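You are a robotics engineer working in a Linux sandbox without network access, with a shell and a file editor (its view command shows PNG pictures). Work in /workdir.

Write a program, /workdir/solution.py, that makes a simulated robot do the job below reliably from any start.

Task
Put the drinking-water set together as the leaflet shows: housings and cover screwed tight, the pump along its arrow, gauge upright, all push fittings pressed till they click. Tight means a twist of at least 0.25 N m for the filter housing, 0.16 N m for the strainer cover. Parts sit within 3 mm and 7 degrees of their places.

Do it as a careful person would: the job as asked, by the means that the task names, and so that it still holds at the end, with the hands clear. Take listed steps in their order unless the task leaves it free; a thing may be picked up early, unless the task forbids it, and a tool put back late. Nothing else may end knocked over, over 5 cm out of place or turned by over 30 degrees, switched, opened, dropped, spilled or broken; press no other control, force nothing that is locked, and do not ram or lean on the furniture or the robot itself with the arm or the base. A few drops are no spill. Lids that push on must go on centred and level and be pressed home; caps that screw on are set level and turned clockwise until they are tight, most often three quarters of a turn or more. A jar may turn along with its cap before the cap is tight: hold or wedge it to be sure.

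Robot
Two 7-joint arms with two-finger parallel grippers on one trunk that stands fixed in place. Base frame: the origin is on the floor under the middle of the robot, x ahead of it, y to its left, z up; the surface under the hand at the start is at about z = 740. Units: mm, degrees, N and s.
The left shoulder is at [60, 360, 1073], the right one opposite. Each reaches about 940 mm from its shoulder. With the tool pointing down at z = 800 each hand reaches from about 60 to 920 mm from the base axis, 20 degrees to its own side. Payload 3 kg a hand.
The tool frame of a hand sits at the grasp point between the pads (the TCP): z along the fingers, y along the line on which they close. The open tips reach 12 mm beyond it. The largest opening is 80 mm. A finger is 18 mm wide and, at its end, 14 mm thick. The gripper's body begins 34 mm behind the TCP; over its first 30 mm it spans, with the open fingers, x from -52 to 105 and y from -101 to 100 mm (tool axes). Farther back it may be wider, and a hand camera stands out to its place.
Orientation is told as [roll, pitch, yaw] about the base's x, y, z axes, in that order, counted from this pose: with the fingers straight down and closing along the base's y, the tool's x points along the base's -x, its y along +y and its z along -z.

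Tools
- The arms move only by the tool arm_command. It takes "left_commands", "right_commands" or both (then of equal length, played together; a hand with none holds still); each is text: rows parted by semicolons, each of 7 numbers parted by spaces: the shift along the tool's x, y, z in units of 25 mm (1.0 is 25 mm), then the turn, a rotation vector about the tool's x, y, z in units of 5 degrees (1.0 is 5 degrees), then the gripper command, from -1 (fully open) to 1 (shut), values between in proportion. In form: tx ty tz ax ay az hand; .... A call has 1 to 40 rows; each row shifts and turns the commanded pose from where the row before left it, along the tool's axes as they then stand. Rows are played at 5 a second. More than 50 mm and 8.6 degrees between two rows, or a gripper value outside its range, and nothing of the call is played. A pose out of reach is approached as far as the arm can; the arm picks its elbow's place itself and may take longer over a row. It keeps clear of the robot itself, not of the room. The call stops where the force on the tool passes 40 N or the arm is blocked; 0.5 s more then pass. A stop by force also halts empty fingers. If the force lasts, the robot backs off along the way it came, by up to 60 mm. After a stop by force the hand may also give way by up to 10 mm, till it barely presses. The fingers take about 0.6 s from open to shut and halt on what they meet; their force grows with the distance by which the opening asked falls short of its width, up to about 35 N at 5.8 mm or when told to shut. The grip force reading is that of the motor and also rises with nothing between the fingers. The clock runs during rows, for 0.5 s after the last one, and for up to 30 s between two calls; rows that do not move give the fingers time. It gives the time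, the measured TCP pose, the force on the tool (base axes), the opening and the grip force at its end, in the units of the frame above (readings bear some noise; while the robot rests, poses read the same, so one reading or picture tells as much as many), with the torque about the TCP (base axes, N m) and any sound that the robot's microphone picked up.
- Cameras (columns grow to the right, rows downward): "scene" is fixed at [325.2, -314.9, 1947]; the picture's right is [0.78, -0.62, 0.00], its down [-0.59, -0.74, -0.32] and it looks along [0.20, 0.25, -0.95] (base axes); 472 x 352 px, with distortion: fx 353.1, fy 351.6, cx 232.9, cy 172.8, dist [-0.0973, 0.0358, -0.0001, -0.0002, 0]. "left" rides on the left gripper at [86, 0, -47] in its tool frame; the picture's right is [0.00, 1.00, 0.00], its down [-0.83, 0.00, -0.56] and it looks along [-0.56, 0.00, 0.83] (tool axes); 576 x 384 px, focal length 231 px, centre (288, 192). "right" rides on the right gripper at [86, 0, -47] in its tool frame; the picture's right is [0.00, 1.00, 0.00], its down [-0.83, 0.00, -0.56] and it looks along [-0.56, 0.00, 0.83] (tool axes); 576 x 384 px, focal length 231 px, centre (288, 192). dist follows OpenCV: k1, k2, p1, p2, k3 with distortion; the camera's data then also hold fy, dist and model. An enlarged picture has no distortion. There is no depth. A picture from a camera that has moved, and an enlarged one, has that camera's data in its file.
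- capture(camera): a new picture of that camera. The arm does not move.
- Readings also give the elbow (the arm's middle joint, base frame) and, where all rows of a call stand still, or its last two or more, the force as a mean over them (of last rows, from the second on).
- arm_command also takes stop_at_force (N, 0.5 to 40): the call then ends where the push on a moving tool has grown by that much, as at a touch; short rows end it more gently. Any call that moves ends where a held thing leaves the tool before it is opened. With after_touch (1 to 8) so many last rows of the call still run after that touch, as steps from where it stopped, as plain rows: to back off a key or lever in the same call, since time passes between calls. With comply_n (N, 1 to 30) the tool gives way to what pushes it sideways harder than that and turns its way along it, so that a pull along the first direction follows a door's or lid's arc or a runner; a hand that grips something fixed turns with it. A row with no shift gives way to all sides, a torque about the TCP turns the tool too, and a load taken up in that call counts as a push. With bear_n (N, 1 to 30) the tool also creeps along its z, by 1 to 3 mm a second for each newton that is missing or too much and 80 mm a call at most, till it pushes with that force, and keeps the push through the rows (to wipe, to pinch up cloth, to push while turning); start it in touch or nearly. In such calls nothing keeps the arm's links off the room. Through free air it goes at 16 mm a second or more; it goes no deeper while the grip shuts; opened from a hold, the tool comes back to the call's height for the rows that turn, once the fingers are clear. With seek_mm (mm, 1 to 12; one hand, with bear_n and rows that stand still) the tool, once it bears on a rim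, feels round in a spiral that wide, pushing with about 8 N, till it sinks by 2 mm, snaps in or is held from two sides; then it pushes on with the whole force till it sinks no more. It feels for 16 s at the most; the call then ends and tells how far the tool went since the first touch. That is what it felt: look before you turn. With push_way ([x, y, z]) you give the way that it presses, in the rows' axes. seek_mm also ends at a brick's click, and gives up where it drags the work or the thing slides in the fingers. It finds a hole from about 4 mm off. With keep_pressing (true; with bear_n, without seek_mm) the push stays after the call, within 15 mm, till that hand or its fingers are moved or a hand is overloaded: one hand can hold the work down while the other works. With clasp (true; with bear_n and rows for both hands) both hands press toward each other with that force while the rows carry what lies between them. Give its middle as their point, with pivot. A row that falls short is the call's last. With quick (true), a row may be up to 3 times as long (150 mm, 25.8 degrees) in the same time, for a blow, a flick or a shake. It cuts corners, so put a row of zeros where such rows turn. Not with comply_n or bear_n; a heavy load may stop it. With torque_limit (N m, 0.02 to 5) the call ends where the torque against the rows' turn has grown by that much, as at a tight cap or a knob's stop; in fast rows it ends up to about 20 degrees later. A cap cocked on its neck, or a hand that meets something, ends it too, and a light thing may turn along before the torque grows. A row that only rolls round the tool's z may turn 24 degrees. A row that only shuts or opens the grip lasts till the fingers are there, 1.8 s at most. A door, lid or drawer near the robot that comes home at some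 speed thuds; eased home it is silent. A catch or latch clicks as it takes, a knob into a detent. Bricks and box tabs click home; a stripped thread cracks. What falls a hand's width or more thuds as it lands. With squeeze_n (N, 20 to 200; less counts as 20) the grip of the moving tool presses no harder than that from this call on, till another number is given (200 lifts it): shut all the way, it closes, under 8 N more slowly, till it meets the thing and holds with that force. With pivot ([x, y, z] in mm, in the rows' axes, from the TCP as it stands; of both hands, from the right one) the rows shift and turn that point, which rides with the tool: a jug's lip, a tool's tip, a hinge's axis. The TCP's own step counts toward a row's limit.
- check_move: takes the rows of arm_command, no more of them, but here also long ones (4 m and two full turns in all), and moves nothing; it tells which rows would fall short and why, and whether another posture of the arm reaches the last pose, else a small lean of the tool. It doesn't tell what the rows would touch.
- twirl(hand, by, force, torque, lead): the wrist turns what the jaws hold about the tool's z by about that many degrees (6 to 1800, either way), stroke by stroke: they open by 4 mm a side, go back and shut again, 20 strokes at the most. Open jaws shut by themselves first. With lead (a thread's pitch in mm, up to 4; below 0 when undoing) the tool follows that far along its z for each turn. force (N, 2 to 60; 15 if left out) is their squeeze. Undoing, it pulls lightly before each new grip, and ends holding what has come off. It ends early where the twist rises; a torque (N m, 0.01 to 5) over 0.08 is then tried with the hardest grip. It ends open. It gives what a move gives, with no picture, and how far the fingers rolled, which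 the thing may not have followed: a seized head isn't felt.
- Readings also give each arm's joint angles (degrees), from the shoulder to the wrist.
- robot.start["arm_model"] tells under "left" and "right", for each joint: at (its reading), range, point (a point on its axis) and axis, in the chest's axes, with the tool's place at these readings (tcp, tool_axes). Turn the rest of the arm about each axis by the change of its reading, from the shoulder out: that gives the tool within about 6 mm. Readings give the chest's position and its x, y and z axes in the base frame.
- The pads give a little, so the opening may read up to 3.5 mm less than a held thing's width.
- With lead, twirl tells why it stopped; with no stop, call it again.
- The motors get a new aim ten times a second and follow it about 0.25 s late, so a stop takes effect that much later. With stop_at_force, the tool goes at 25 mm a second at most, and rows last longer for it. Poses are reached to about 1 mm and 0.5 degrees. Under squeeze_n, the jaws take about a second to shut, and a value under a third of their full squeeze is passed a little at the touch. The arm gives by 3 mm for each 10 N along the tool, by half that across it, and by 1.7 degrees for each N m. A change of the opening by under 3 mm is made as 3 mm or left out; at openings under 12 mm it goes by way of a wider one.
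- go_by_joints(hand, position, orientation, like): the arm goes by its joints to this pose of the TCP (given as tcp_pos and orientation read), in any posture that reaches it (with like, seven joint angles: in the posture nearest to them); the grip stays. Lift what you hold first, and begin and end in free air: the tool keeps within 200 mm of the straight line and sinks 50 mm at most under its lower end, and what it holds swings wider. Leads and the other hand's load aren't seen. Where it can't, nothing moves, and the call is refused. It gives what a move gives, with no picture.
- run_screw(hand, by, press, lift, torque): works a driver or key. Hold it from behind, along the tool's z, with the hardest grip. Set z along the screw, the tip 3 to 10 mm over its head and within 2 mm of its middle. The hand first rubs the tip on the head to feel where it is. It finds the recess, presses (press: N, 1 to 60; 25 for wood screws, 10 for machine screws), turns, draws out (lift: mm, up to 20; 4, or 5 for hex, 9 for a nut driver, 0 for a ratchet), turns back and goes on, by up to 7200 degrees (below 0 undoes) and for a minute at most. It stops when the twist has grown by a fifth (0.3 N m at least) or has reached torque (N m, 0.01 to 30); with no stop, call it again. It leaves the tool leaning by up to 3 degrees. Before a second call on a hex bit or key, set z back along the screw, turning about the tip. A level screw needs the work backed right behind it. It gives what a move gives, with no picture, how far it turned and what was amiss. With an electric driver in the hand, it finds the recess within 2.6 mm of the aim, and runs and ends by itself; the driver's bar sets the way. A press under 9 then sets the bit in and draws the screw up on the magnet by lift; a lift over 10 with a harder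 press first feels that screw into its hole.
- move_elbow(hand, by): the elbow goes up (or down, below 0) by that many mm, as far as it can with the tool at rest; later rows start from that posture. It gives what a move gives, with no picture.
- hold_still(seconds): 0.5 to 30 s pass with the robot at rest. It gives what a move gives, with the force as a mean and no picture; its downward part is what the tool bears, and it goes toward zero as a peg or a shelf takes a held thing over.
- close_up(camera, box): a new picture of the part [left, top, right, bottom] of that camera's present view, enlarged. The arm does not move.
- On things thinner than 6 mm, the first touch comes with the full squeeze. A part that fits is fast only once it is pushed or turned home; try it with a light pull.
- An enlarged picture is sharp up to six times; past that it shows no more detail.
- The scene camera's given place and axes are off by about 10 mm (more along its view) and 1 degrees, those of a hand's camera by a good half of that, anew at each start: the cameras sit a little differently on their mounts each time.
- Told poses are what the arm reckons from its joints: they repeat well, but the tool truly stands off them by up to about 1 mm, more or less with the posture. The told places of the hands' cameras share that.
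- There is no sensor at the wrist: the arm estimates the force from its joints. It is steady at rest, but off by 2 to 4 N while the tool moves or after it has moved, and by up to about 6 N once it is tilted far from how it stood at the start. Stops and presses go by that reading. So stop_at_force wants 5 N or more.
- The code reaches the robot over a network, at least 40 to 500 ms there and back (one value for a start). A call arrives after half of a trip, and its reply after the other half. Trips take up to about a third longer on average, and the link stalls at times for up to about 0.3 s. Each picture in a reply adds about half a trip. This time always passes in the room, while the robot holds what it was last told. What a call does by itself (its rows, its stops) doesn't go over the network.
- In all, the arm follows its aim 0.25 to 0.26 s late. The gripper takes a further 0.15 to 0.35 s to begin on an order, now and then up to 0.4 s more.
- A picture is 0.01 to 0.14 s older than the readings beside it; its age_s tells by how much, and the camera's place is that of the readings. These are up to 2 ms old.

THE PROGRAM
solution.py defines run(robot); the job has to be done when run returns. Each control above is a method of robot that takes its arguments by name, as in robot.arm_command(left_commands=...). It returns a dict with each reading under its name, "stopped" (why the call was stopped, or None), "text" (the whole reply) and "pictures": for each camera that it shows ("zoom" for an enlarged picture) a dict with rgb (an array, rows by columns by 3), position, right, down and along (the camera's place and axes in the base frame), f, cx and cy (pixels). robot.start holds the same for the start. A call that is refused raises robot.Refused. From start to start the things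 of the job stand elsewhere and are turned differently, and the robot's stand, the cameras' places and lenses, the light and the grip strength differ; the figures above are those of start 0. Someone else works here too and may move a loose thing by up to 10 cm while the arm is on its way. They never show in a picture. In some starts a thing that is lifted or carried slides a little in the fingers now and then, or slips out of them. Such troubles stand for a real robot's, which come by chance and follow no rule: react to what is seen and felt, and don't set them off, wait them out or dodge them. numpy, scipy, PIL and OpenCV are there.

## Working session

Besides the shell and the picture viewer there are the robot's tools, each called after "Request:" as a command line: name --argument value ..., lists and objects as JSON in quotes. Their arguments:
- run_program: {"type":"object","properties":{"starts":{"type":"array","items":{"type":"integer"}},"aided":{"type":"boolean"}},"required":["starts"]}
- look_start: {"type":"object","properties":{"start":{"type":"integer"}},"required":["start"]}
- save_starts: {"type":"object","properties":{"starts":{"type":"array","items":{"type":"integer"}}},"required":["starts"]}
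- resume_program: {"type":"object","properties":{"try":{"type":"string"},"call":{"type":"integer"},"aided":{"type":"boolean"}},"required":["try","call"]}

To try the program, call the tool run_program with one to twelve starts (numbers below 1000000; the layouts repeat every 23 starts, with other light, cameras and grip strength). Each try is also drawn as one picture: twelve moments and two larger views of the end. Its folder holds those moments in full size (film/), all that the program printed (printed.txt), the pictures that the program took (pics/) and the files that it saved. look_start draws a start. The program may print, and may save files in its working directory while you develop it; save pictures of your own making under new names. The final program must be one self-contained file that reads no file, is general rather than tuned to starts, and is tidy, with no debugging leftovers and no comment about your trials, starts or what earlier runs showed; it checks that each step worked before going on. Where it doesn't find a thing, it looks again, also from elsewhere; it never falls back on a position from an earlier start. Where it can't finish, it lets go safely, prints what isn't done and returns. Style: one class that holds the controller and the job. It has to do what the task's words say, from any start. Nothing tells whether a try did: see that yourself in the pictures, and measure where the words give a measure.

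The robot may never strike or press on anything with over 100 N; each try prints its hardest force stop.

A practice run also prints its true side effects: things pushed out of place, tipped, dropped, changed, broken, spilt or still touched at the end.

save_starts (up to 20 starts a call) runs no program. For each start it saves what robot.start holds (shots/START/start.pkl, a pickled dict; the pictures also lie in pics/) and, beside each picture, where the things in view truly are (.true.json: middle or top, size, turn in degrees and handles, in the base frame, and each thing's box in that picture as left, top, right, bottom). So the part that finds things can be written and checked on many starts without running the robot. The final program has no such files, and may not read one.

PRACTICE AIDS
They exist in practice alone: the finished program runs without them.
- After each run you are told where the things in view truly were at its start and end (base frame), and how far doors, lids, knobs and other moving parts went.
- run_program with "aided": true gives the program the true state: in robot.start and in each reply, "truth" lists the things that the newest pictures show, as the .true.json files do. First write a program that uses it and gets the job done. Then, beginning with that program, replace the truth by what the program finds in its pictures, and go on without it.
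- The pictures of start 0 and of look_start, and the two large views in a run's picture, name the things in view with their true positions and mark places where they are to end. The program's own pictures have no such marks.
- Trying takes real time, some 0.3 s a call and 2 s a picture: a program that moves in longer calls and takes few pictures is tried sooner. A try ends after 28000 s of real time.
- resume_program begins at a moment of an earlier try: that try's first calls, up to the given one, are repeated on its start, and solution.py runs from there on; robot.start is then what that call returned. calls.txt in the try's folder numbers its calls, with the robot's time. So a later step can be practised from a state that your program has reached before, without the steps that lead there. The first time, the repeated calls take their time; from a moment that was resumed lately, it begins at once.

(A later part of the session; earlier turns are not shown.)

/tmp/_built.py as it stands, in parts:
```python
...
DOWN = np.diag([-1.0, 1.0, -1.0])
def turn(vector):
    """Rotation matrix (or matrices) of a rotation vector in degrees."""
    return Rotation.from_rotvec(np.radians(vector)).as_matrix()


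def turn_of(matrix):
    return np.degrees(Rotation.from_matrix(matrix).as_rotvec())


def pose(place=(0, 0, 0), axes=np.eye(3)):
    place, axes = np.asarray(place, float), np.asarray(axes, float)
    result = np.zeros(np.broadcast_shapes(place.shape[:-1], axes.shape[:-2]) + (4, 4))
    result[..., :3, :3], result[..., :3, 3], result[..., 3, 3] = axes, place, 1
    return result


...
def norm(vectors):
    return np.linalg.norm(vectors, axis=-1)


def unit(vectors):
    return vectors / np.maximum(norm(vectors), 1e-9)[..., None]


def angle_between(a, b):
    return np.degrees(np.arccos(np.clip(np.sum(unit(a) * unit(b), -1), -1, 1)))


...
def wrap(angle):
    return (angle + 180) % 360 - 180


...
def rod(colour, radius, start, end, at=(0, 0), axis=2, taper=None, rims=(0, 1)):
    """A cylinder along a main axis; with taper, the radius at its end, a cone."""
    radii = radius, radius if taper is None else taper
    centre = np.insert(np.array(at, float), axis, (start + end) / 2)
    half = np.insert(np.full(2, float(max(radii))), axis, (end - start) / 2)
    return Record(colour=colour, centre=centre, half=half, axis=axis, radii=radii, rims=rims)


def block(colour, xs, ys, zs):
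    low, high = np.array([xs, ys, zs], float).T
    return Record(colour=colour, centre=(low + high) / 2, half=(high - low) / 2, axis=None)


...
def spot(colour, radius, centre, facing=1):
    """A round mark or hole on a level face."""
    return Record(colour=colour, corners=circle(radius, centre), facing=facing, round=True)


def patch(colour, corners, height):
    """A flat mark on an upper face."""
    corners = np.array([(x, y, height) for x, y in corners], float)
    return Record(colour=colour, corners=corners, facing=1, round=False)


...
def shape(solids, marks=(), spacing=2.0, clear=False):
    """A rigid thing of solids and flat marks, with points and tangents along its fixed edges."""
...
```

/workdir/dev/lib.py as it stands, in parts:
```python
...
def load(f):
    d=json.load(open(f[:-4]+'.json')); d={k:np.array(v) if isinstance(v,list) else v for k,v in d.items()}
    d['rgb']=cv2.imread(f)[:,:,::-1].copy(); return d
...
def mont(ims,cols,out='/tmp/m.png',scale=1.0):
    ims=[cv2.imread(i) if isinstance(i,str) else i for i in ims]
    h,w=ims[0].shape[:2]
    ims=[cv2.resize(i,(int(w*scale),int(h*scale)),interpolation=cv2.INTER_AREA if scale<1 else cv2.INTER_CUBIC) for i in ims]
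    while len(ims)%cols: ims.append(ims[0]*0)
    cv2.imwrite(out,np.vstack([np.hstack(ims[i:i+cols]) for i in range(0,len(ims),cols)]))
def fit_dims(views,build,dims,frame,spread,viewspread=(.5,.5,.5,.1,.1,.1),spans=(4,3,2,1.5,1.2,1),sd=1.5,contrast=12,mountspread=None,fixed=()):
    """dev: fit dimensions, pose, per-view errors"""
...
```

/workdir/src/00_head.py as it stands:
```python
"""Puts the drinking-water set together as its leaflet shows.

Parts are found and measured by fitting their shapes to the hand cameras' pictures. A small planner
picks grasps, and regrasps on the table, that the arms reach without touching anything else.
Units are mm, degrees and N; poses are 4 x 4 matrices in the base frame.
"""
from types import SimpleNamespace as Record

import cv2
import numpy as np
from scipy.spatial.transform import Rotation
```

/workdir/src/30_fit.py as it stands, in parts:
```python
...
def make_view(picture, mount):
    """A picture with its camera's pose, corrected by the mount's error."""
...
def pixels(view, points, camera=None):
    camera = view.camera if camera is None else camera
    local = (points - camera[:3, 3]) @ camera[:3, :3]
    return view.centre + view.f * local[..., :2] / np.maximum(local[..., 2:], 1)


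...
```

View /tmp/m.png

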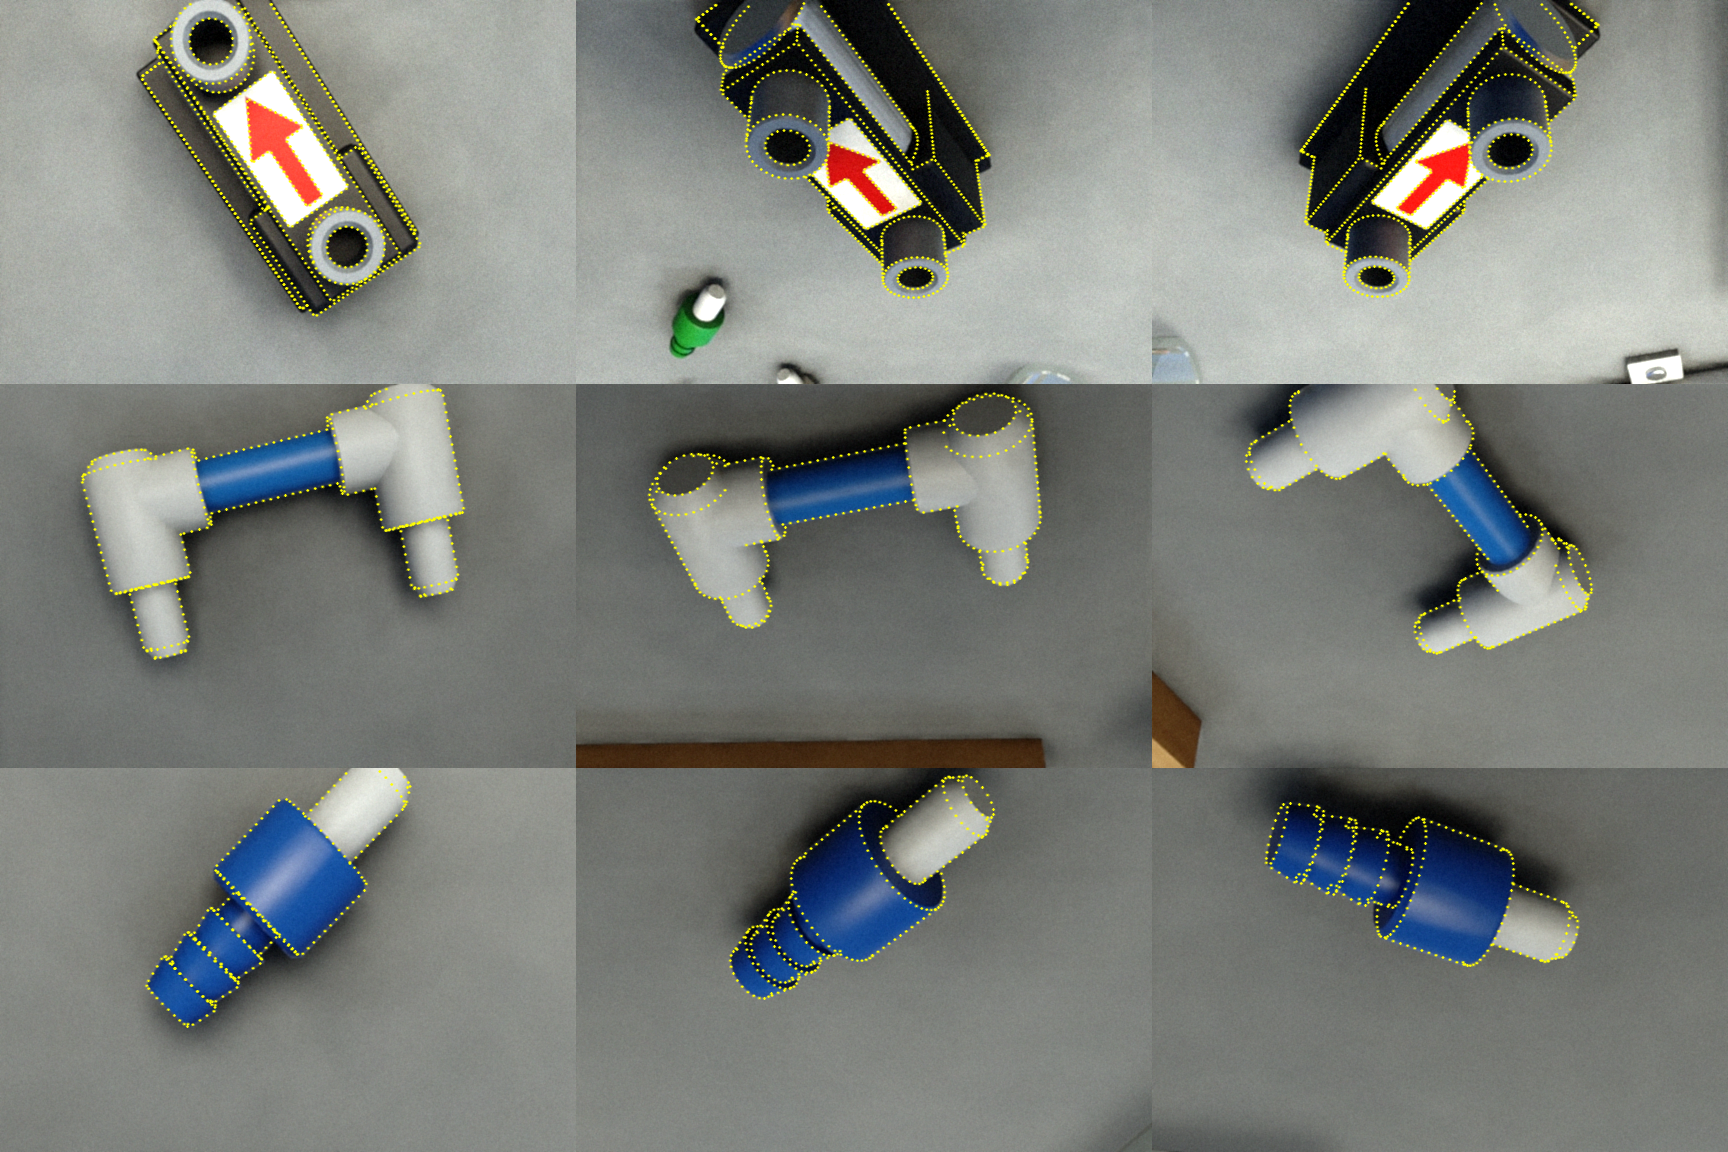

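View /tmp/m2.png

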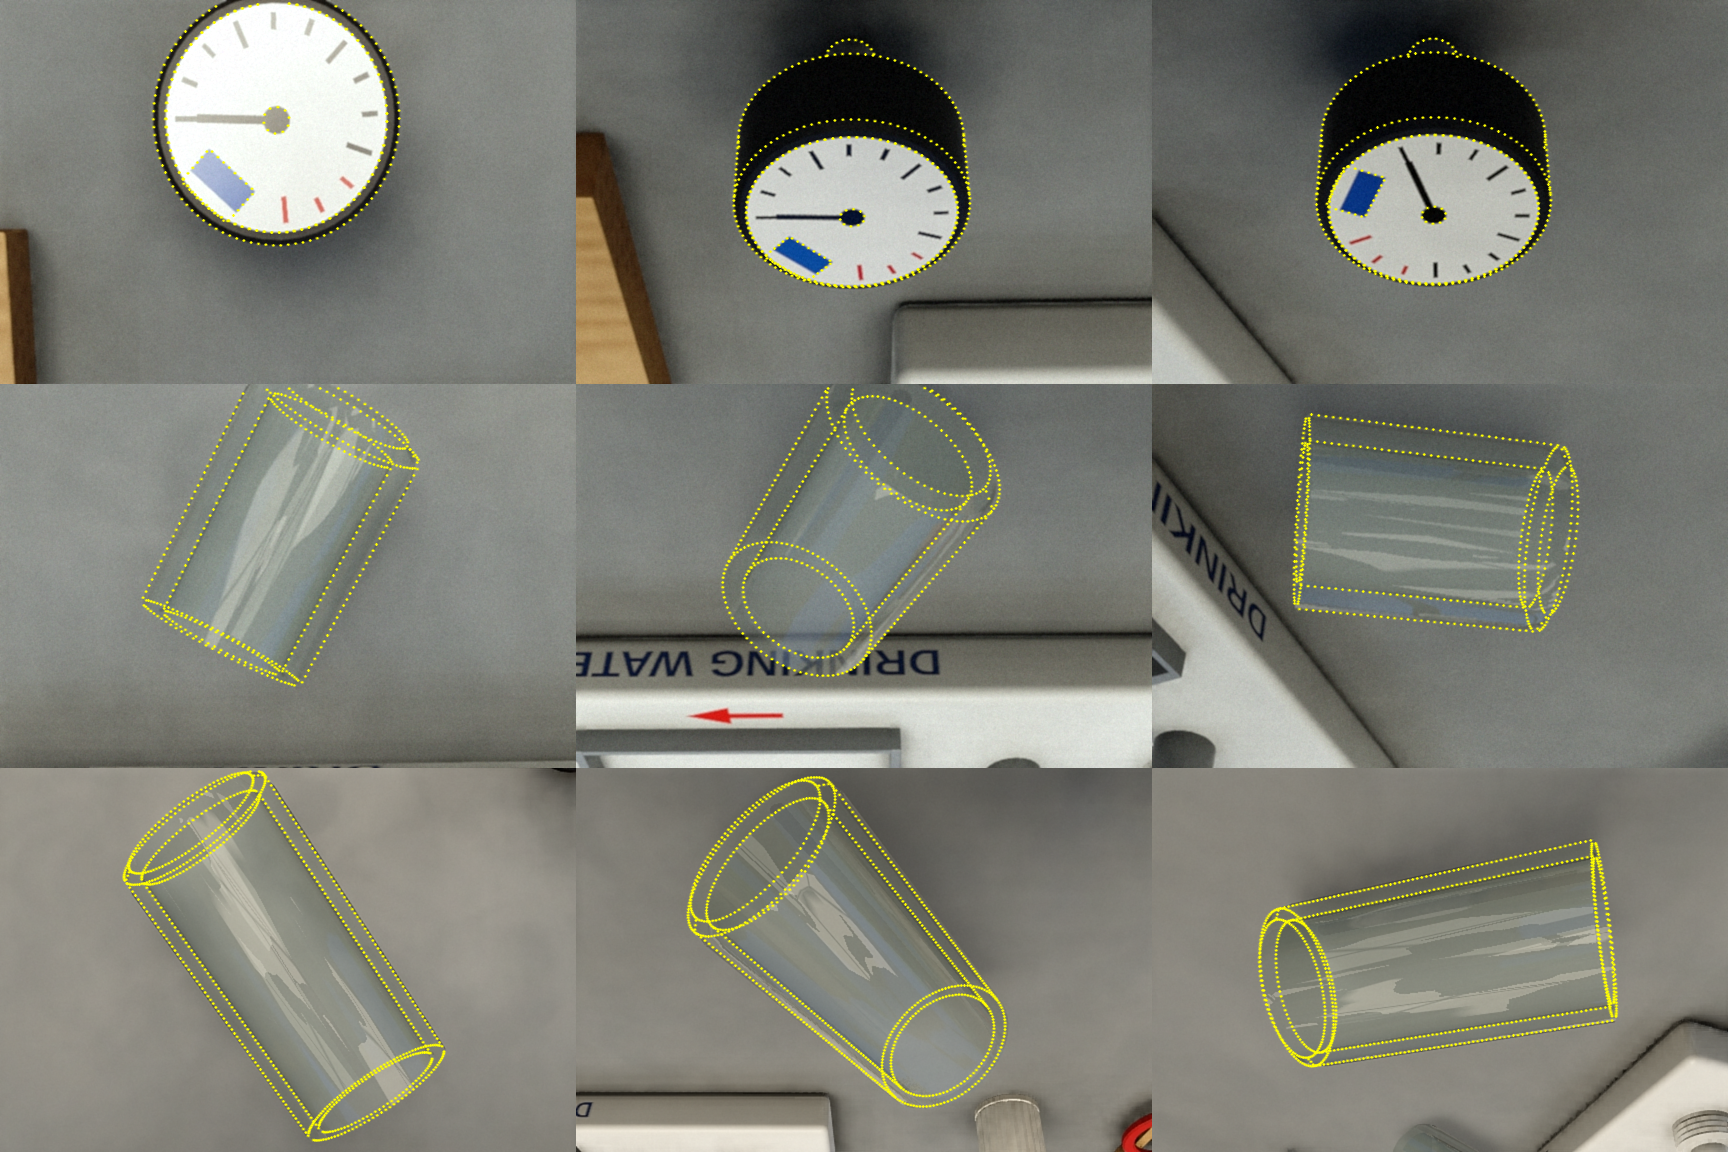

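```bash
cd /workdir; cat > src/20_models.py <<'EOF'
# ---------------------------------------------------------------- the set

TABLE = 740.0
PLATE_TOP = TABLE + 22
BACK, FRONT = 42.0, -45.0
HEADS = [(BACK, 88.0), (BACK, 0.0), (BACK, -88.0)]
STRAINER, GAUGE_SOCKET, INLET, OUTLET = (FRONT, 137.0), (FRONT, -140.0), (BACK, 152.0), (BACK, -152.0)
RISERS = [(FRONT, 83.0), (FRONT, -83.0)]


def arrow(x, half, neck, barb, shaft, height):
    """A red arrow that points along -y."""
    side = [(x + barb, -neck), (x + shaft, -neck), (x + shaft, half)]
    return patch("red", [(x, -half)] + side + [(2 * x - u, v) for u, v in side[::-1]], height)


def plate_shape():
    """The base plate: origin in the middle of its top, x away from the robot."""
    solids = [block("white", (-84.5, 84.5), (-179.3, 179.3), (-22, 0))]
    marks = []
    for at in HEADS:
        solids += [rod("white", 21, 0, 21, at), rod("white", 5, 21, 36, at, rims=()),
                   rod("white", 5, 36, 39, at, taper=3, rims=(1,))]
    solids += [rod("white", 13.9, 0, 12.6, STRAINER), rod("white", 8, 12.6, 24, STRAINER, rims=()),
               rod("white", 8, 24, 27, STRAINER, taper=6.2, rims=(1,))]
    for at, height in ((INLET, 20), (OUTLET, 20), (GAUGE_SOCKET, 20), (RISERS[0], 50), (RISERS[1], 50)):
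        solids.append(rod("grey", 8.8, 0, height, at))
        marks.append(spot("black", 4.8, (*at, height)))
    for side in (-1, 1):
        solids += [block("grey", sorted((FRONT + side * 23, FRONT + side * 26)), (-47, 47), (0, 8)),
                   block("grey", (FRONT - 23, FRONT + 23), sorted((side * 44, side * 47)), (0, 8))]
    return shape(solids, marks, 3.0)


def tube_shape(colour, radius, bore, height, side=None, hole="black"):
    solids = [rod(side or colour, radius, 0, height)]
    marks = [spot(colour, radius, (0, 0, height)), spot(colour, radius, (0, 0, 0), -1)] if side else []
    return shape(solids, marks + [spot(hole, bore, (0, 0, height)), spot(hole, bore, (0, 0, 0), -1)])


def cup_shape(radius, bore, height):
    return shape([rod("clear", radius, 0, height - 2.3), rod("clear", radius, height - 2.3, height, taper=radius - 3.6, rims=(1,)),
                  rod("clear", bore, 0, height - 4.9)], clear=True)


def stem(at=(0, 0)):
    return [rod("white", 3.3, 0, 2.2, at, taper=4.6), rod("white", 4.6, 2.2, 14, at, rims=(1,))]


def pump_shape():
    solids = [block("black", (-22, 22), (-43, 43), (0, 4)), block("black", (-17.5, 17.5), (10, 42), (4, 30)),
              rod("grey", 13, -40, 10, (0, 19.5), axis=1), block("black", (-11, 11), (-40, 40), (29, 36))]
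    solids += [rod("grey", 9, 36, 50, (0, y)) for y in (-28, 28)]
    marks = [spot("black", 4.9, (0, y, 50)) for y in (-28, 28)]
    marks += [patch("white", [(-9.3, -17.3), (9.3, -17.3), (9.3, 17.3), (-9.3, 17.3)], 36), arrow(0, 15.4, 1.8, 8.1, 2.5, 36)]
    return shape(solids, marks)


def link_shape():
    solids = [rod("blue", 5, -13.4, 13.4, (0, 30), axis=1, rims=())]
    for side in (-1, 1):
        at = (0, side * 27.5)
        solids += stem(at) + [rod("white", 8, 14, 36.7, at), rod("white", 8, 36.7, 39, at, taper=5.5, rims=(1,)),
                              rod("white", 7.5, *sorted((side * 13.4, side * 27.5)), (0, 30), axis=1, rims=(int(side < 0),))]
    return shape(solids, spacing=1.5)


def tail_shape(colour):
    barbs = [rod(colour, 5.5, z, z + 5, taper=4.4) for z in (32, 37, 42)]
    return shape(stem() + [rod(colour, 9, 14, 28), rod(colour, 4.4, 28, 32, rims=(0,))] + barbs, spacing=1.0)


def gauge_shape():
    solids = stem() + [rod("grey", 7, 14, 22.5), rod("black", 19, 22.5, 37.5), rod("black", 19, 37.5, 39, taper=17.1, rims=())]
    label = patch("blue", [(-15.2, -4.8), (-10.2, -4.8), (-10.2, 4.8), (-15.2, 4.8)], 39)
    needle = patch("black", [(0.4, 0.4), (-0.4, -0.4), (-11.2, 10.6), (-10.6, 11.2)], 39)
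    return shape(solids, [spot("white", 17.1, (0, 0, 39)), spot("black", 2, (0, 0, 39)), label, needle], 1.2)


PLATE = plate_shape()


EOF
cat > src/50_arm.py <<'EOF'
# ---------------------------------------------------------------- the arms

SIDES = {"left": -1, "right": 1}
SHOULDERS = {"left": np.array([60.0, 360.0, 1073.0]), "right": np.array([60.0, -360.0, 1073.0])}
UPPER_ARM, FOREARM, CRANK, WRIST_OFFSET, WRIST_BACK = 316.0, 384.0, 82.5, 88.0, 207.0
LAST_JOINT = np.arange(-200.0, 111.0, 6.0)


def posture(hand, tools):
    """The easiest posture for each tool pose: its strain (inf if out of reach), last joint, wrist and elbow."""
    tools = np.reshape(tools, (-1, 4, 4))
    x, y, z, place = (tools[:, None, :3, i] for i in range(4))
    last = np.radians(SIDES[hand] * LAST_JOINT)[:, None]
    out = np.sin(last) * y - np.cos(last) * x
    wrist = place - WRIST_BACK * z - WRIST_OFFSET * out
    span = norm(wrist - SHOULDERS[hand])
    line = (wrist - SHOULDERS[hand]) / span[..., None]
    upper, lower = np.hypot(UPPER_ARM, CRANK), np.hypot(FOREARM, CRANK)
    at_wrist = np.arccos(np.clip((lower ** 2 + span ** 2 - upper ** 2) / (2 * lower * span), -1, 1))
    lean = at_wrist + np.arctan2(CRANK, FOREARM)
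    a, b = (out * line).sum(-1), (z * line).sum(-1)
    ratio = np.cos(lean) / np.hypot(a, b)
    up = unit(Z - line[..., 2:] * line)
    strains, elbows = [], []
    for branch in (-1, 1):
        sixth = np.arctan2(a, b) + branch * np.arccos(np.clip(ratio, -1, 1))
        forearm = np.sin(sixth)[..., None] * out + np.cos(sixth)[..., None] * z
        bulge = unit(np.cos(lean)[..., None] * line - forearm)
        swivel, fifth = angle_between(bulge, up), angle_between(np.cross(bulge, line), np.cross(out, z))
        sixth = wrap(np.degrees(sixth) - 70) + 70
        margins = ((sixth + 29) / 20, (172 - sixth) / 20, (158 - fifth) / 25, (713 - span) / 35, (span - 260) / 60,
                   (LAST_JOINT + 203) / 25 + 0 * span, (114 - LAST_JOINT) / 25 + 0 * span, (65 - swivel) / 15)
        strain = (swivel / 35) ** 2 + sum(3 * np.maximum(0, 1 - margin) ** 2 for margin in margins)
        strains.append(np.where((np.abs(ratio) <= 1) & (np.min(margins, 0) > 0), strain, np.inf))
        elbows.append(wrist - lower * (np.cos(at_wrist)[..., None] * line - np.sin(at_wrist)[..., None] * bulge))
    strains, elbows = np.concatenate(strains, 1), np.concatenate(elbows, 1)
    rows, best = np.arange(len(tools)), strains.argmin(1)
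    column = best % len(LAST_JOINT)
    return Record(strain=strains[rows, best], last=LAST_JOINT[column], wrist=wrist[rows, column], elbow=elbows[rows, best])


def blend(hand, start, end, lasts, shares):
    """Tool poses between two, turning so that the last joint goes from one of its readings to the other."""
    first, second = SIDES[hand] * np.asarray(lasts, float)
    a, b = start[:3, :3] @ turn(-first * Z), end[:3, :3] @ turn(-second * Z)
    shares = np.asarray(shares, float)[:, None]
    axes = a @ turn(shares * turn_of(a.T @ b)) @ turn((first + shares * (second - first)) * Z)
    return pose(start[:3, 3] + shares * (end[:3, 3] - start[:3, 3]), axes)


def rows_through(poses, grip, stride=45.0, swing=8.0):
    """Command rows that lead straight from each pose to the next."""
    rows = []
    for start, end in zip(poses, poses[1:]):
        shift, twist = end[:3, 3] - start[:3, 3], turn_of(start[:3, :3].T @ end[:3, :3])
        count = int(max(1, np.ceil(norm(shift) / stride), np.ceil(norm(twist) / swing)))
        for i in range(count):
            axes = start[:3, :3] @ turn(twist * i / count)
            rows.append([*(axes.T @ shift / count / 25), *(twist / count / 5), grip])
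    return rows


def rows_text(rows):
    return "; ".join(" ".join(f"{value:.4f}" for value in row) for row in rows)


CAMERA_AT, CAMERA_TILT = np.array([86.0, 0.0, -47.0]), 34.2


def looking(point, bearing, slant, distance, above=10.0):
    """The tool pose whose camera sees a point from a bearing and a slant, so many degrees above its middle."""
    axes = turn(bearing * Z) @ turn((CAMERA_TILT - above - slant) * Y) @ DOWN
    eye = np.asarray(point, float) + turn(bearing * Z) @ turn(-slant * Y) @ (distance * Z)
    return pose(eye - axes @ CAMERA_AT, axes)


EOF
cat > /tmp/k.py <<'EOF'
import sys; sys.path.insert(0,'/workdir/dev')
from lib import *
def T(p,o): return pose(p,Rotation.from_euler('xyz',o,degrees=True).as_matrix()@DOWN)
for h,p,o,q in [('right',[565.3,-237,1046.5],[0,0,0],13.5),('left',[617,279.5,1011.9],[0,0,0],8.6),('right',[679.9,-641.1,773],[0,-45,0],-100),('right',[699.2,-641,755],[0,44.5,159.7],-149),('right',[700.4,-750,788],[-.9,85,109.4],-32),('right',[661.4,-640.8,762.9],[30.3,0,70],-107),('right',[830.2,-29.8,1019.6],[0,-34.8,0],42)]:
    print(h,p,q,vars(posture(h,T(p,o))))
C=np.array([670,-60,762])
for h,lst in dict(right=[((540,-430,740),0,5,410),((800,-430,740),0,32,470),((520,-60,740),10,8,390),((800,-100,740),10,32,440),(C,80,42,340),(C,-30,48,330),(C,140,25,330),(C,20,55,300)],left=[((540,300,740),0,5,410),((800,300,740),0,32,470),((800,120,740),-15,32,440),(C,-80,42,360),(C,10,48,330),(C,-130,35,340),(C,-30,55,300)]).items():
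    for a in lst:
        t=looking(*a); r=posture(h,t); print(h,a,t[:3,3],r.strain,r.last)
t=time.time(); posture('right',np.tile(T([565,-237,1046],[0,0,0]),(1000,1,1))); print(time.time()-t)
EOF
python3 /tmp/k.py
```

```text
right [565.3, -237, 1046.5] 13.5 {'strain': array([0.01]), 'last': array([16.]), 'wrist': array([[ 480.71, -261.26, 1253.5 ]]), 'elbow': array([[ 126.47, -358.16, 1392.75]])}
left [617, 279.5, 1011.9] 8.6 {'strain': array([0.]), 'last': array([10.]), 'wrist': array([[ 530.34,  294.78, 1218.9 ]]), 'elbow': array([[ 176.16,  353.56, 1378.17]])}
right [679.9, -641.1, 773] -100 {'strain': array([0.01]), 'last': array([-134.]), 'wrist': array([[ 576.75, -577.8 ,  962.6 ]]), 'elbow': array([[ 324.63, -456.54, 1238.26]])}
right [699.2, -641, 755] -149 {'strain': array([0.63]), 'last': array([58.]), 'wrist': array([[ 620.21, -532.21,  935.33]]), 'elbow': array([[ 363.42, -382.06, 1191.8 ]])}
right [700.4, -750, 788] -32 {'strain': array([0.01]), 'last': array([-26.]), 'wrist': array([[ 594.95, -576.48,  884.78]]), 'elbow': array([[ 343.16, -488.35, 1173.04]])}
right [661.4, -640.8, 762.9] -107 {'strain': array([0.93]), 'last': array([-92.]), 'wrist': array([[ 689.24, -647.66,  985.99]]), 'elbow': array([[ 350.95, -500.46, 1120.75]])}
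right [830.2, -29.8, 1019.6] 42 {'strain': array([0.]), 'last': array([40.]), 'wrist': array([[ 656.71,  -86.37, 1151.1 ]]), 'elbow': array([[ 308.47, -240.12, 1247.8 ]])}
right ((540, -430, 740), 0, 5, 410) [ 570.03 -430.   1075.77] [0.01] [-8.]
right ((800, -430, 740), 0, 32, 470) [ 642.52 -430.   1103.69] [0.] [-8.]
right ((520, -60, 740), 10, 8, 390) [ 534.96  -57.36 1057.08] [0.02] [16.]
right ((800, -100, 740), 10, 32, 440) [ 660.57 -124.59 1078.25] [0.01] [10.]
right (array([670, -60, 762]), 80, 42, 340) [ 647.21 -189.26  996.21] [0.] [-80.]
right (array([670, -60, 762]), -30, 48, 330) [542.19  13.79 974.51] [0.05] [88.]
right (array([670, -60, 762]), 140, 25, 330) [ 710.46  -93.95 1015.29] [0.01] [-116.]
right (array([670, -60, 762]), 20, 55, 300) [ 531.1  -110.55  937.74] [0.] [58.]
left ((540, 300, 740), 0, 5, 410) [ 570.03  300.   1075.77] [0.] [4.]
left ((800, 300, 740), 0, 32, 470) [ 642.52  300.   1103.69] [0.01] [4.]
left ((800, 120, 740), -15, 32, 440) [ 663.24  156.64 1078.25] [0.] [4.]
left (array([670, -60, 762]), -80, 42, 360) [ 644.88   82.44 1011.07] [0.01] [-68.]
left (array([670, -60, 762]), 10, 48, 330) [524.66 -85.63 974.51] [0.] [82.]
left (array([670, -60, 762]), -130, 35, 340) [ 735.39   17.93 1010.46] [0.72] [-110.]
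left (array([670, -60, 762]), -30, 55, 300) [541.99  13.9  937.74] [0.] [34.]
0.03947257995605469
```

```bash
cd /workdir
cat src/00_head.py src/10_geom.py src/20_models.py src/30_fit.py src/50_arm.py > solution.py; cat >> solution.py <<'EOF'
import json
C=np.array([670,-60,762])
POSES=dict(right=[((540,-430,740),0,5,410),((800,-430,740),0,32,470),((800,-100,740),10,32,440),((520,-60,740),10,8,390),(C,-30,50,320),(C,75,42,340),(C,135,25,340)],
 left=[((540,300,740),0,5,410),((800,300,740),0,32,470),((800,120,740),-15,32,440),(C,10,50,330),(C,-75,42,360),(C,-115,35,360)])
PARK=dict(right=pose((380,-520,1080),DOWN),left=pose((380,520,1080),DOWN))
def run(robot):
    S=Record(last=robot.start); things={}
    def note(r):
        for t in r.get('truth',{}).get('things',[]) if isinstance(r.get('truth'),dict) else r.get('truth',[]):
            things[(t['name'],tuple(t['centre']))]=t
    def tool(h): return pose(S.last[h+'_tcp_pos'],Rotation.from_euler('xyz',S.last[h+'_orientation'],degrees=True).as_matrix()@DOWN)
    def go(h,t):
        P=blend(h,tool(h),t,(S.last[h+'_joint angles'][6],posture(h,t).last[0]),np.linspace(0,1,9))
        rows=rows_through(P,-1)
        S.last=robot.arm_command(**{h+'_commands':rows_text(rows)})
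        if S.last['stopped'] or norm(tool(h)[:3,3]-t[:3,3])>5: print('short',h,t[:3,3],S.last['text'])
    note(robot.start); log=[]
    def keep(p,kind,h,i,name=None):
        n='d%03d'%len(log); cv2.imwrite(n+'.png',p['rgb'][:,:,::-1])
        json.dump({k:(v.tolist() if isinstance(v,np.ndarray) else v) for k,v in p.items() if k!='rgb'},open(n+'.json','w'))
        log.append(dict(file=n,kind=kind,hand=h,pose=i,name=name,tool=tool(h).tolist(),joints=S.last[h+'_joint angles']))
    done=set()
    for h in ('right','left'):
        o='left' if h=='right' else 'right'
        go(o,PARK[o])
        for i,a in enumerate(POSES[h]):
            go(h,looking(*a)); r=robot.capture(camera=h); note(r); p=r['pictures'][h]; keep(p,'full',h,i)
            v=make_view(p,np.eye(4))
            if a[0] is C: continue
            for k,t in list(things.items()):
                u=pixels(v,np.array(t['centre']))
                if k in done or not(60<u[0]<516 and 35<u[1]<235): continue
                done.add(k); w=(max(t['size'])*.55+25)*v.f/((np.array(t['centre'])-v.camera[:3,3])@v.camera[:3,2])
                box=np.clip([u[0]-1.5*w,u[1]-w,u[0]+1.5*w,u[1]+w],0,[576,384,576,384]).round().astype(int).tolist()
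                r=robot.close_up(camera=h,box=box); note(r); keep(r['pictures']['zoom'],'zoom',h,i,[k[0],k[1]])
    json.dump(dict(log=log,things=list(things.values())),open('data.json','w'))
    print(len(things),len(done))
EOF
```

```text
(no output)
```

Request:
run_program --starts '[1]' --aided true

```text
start 1: the program ran to its end; ended at 54 s after 44 calls; force stops 0; side effects: none; picture: runs/009_start1/film.png
truly, at the start (base frame, mm): seal ring middle [564.0, 360.0, 750.0], turned -104.0 degrees; white cartridge middle [521.0, -33.0, 775.0], turned -39.0 degrees; seal ring middle [651.0, 338.0, 750.0], turned -104.0 degrees; black cartridge middle [657.0, 172.0, 775.0], turned -168.0 degrees; seal ring middle [738.0, 315.0, 750.0], turned -104.0 degrees; orange cartridge middle [523.0, 68.0, 775.0], turned 119.0 degrees; strainer mesh middle [827.0, 278.0, 757.0], turned 40.0 degrees; filter housing middle [797.0, -226.0, 768.0], turned 49.0 degrees; filter housing middle [740.0, -538.0, 768.0], turned 88.0 degrees; filter housing middle [764.0, 163.0, 768.0], turned -162.0 degrees; strainer cover middle [575.0, 204.0, 760.0], turned -115.0 degrees; water pump middle [851.0, -485.0, 765.0], turned -174.0 degrees; link pipe middle [514.0, -238.0, 748.0], turned 122.0 degrees; blue hose tail middle [806.0, -332.0, 749.0], turned -98.0 degrees; link pipe middle [702.0, -404.0, 748.0], turned 16.0 degrees; green hose tail middle [437.0, -349.0, 749.0], turned 107.0 degrees
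truly, at the end (base frame, mm): seal ring middle [564.0, 360.0, 750.0], turned -104.0 degrees; white cartridge middle [521.0, -33.0, 775.0], turned -39.0 degrees; seal ring middle [651.0, 338.0, 750.0], turned -104.0 degrees; black cartridge middle [657.0, 172.0, 775.0], turned -168.0 degrees; seal ring middle [738.0, 315.0, 750.0], turned -104.0 degrees; orange cartridge middle [523.0, 68.0, 775.0], turned 119.0 degrees; filter housing middle [797.0, -226.0, 768.0], turned 49.0 degrees; filter housing middle [740.0, -538.0, 768.0], turned 88.0 degrees; filter housing middle [764.0, 163.0, 768.0], turned -162.0 degrees; strainer cover middle [575.0, 204.0, 760.0], turned -115.0 degrees; water pump middle [851.0, -485.0, 765.0], turned -174.0 degrees; link pipe middle [514.0, -238.0, 748.0], turned 122.0 degrees; blue hose tail middle [806.0, -332.0, 749.0], turned -98.0 degrees; link pipe middle [702.0, -404.0, 748.0], turned 16.0 degrees; green hose tail middle [437.0, -349.0, 749.0], turned 107.0 degrees; pressure gauge middle [587.0, -591.0, 760.0], turned 15.0 degrees
16 16
```

```bash
cd /workdir; ls runs/009_start1 | head -20 | tr '\n' ' '; python3 -c "
import sys; sys.path.insert(0,'dev')
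from lib import *
d=json.load(open('runs/009_start1/data.json'))
mont(['runs/009_start1/'+l['file']+'.png' for l in d['log'] if l['kind']=='full'],4,scale=.75)
print([ (l['hand'],l['pose'],l['joints']) for l in d['log'] if l['kind']=='full'])
"; sed -n 1,3p runs/009_start1/calls.txt
```

```text
calls.txt d000.json d000.png d001.json d001.png d002.json d002.png d003.json d003.png d004.json d004.png d005.json d005.png d006.json d006.png d007.json d007.png d008.json d008.png d009.json [('right', 0, [0.5, 6.1, -7.7, 107.7, -1.7, 85.5, -7.2]), ('right', 1, [0.4, 0.9, -7.5, 114.5, 1.1, 56.5, -7.4]), ('right', 2, [15.8, 12.7, 6.4, 102.7, -3.4, 57.3, 13.7]), ('right', 3, [20.3, 12.3, 11.2, 102.8, 3.6, 79.8, 20.4]), ('right', 4, [37.6, 15.7, 5.1, 117.1, -38.0, 45.6, 99.3]), ('right', 5, [-3.1, 11.0, 17.5, 119.3, 18.2, 43.2, -74.0]), ('right', 6, [5.6, 31.2, 20.6, 83.2, -10.7, 68.0, -107.3]), ('left', 0, [3.4, 5.9, 2.5, 107.9, 1.8, 85.5, 5.8]), ('left', 1, [3.6, 1.0, 2.5, 114.4, -0.9, 56.8, 6.6]), ('left', 2, [10.5, 11.0, 9.0, 105.8, -2.8, 55.7, 5.5]), ('left', 3, [37.8, 17.8, 10.4, 114.6, -40.3, 40.6, 86.9]), ('left', 4, [-4.3, 15.8, 29.4, 113.2, 9.9, 42.3, -58.4]), ('left', 5, [3.1, 39.5, 29.3, 72.8, -8.2, 71.5, -85.9])]
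1 2.2 s arm_command
2 4.8 s arm_command
3 5.0 s capture
```

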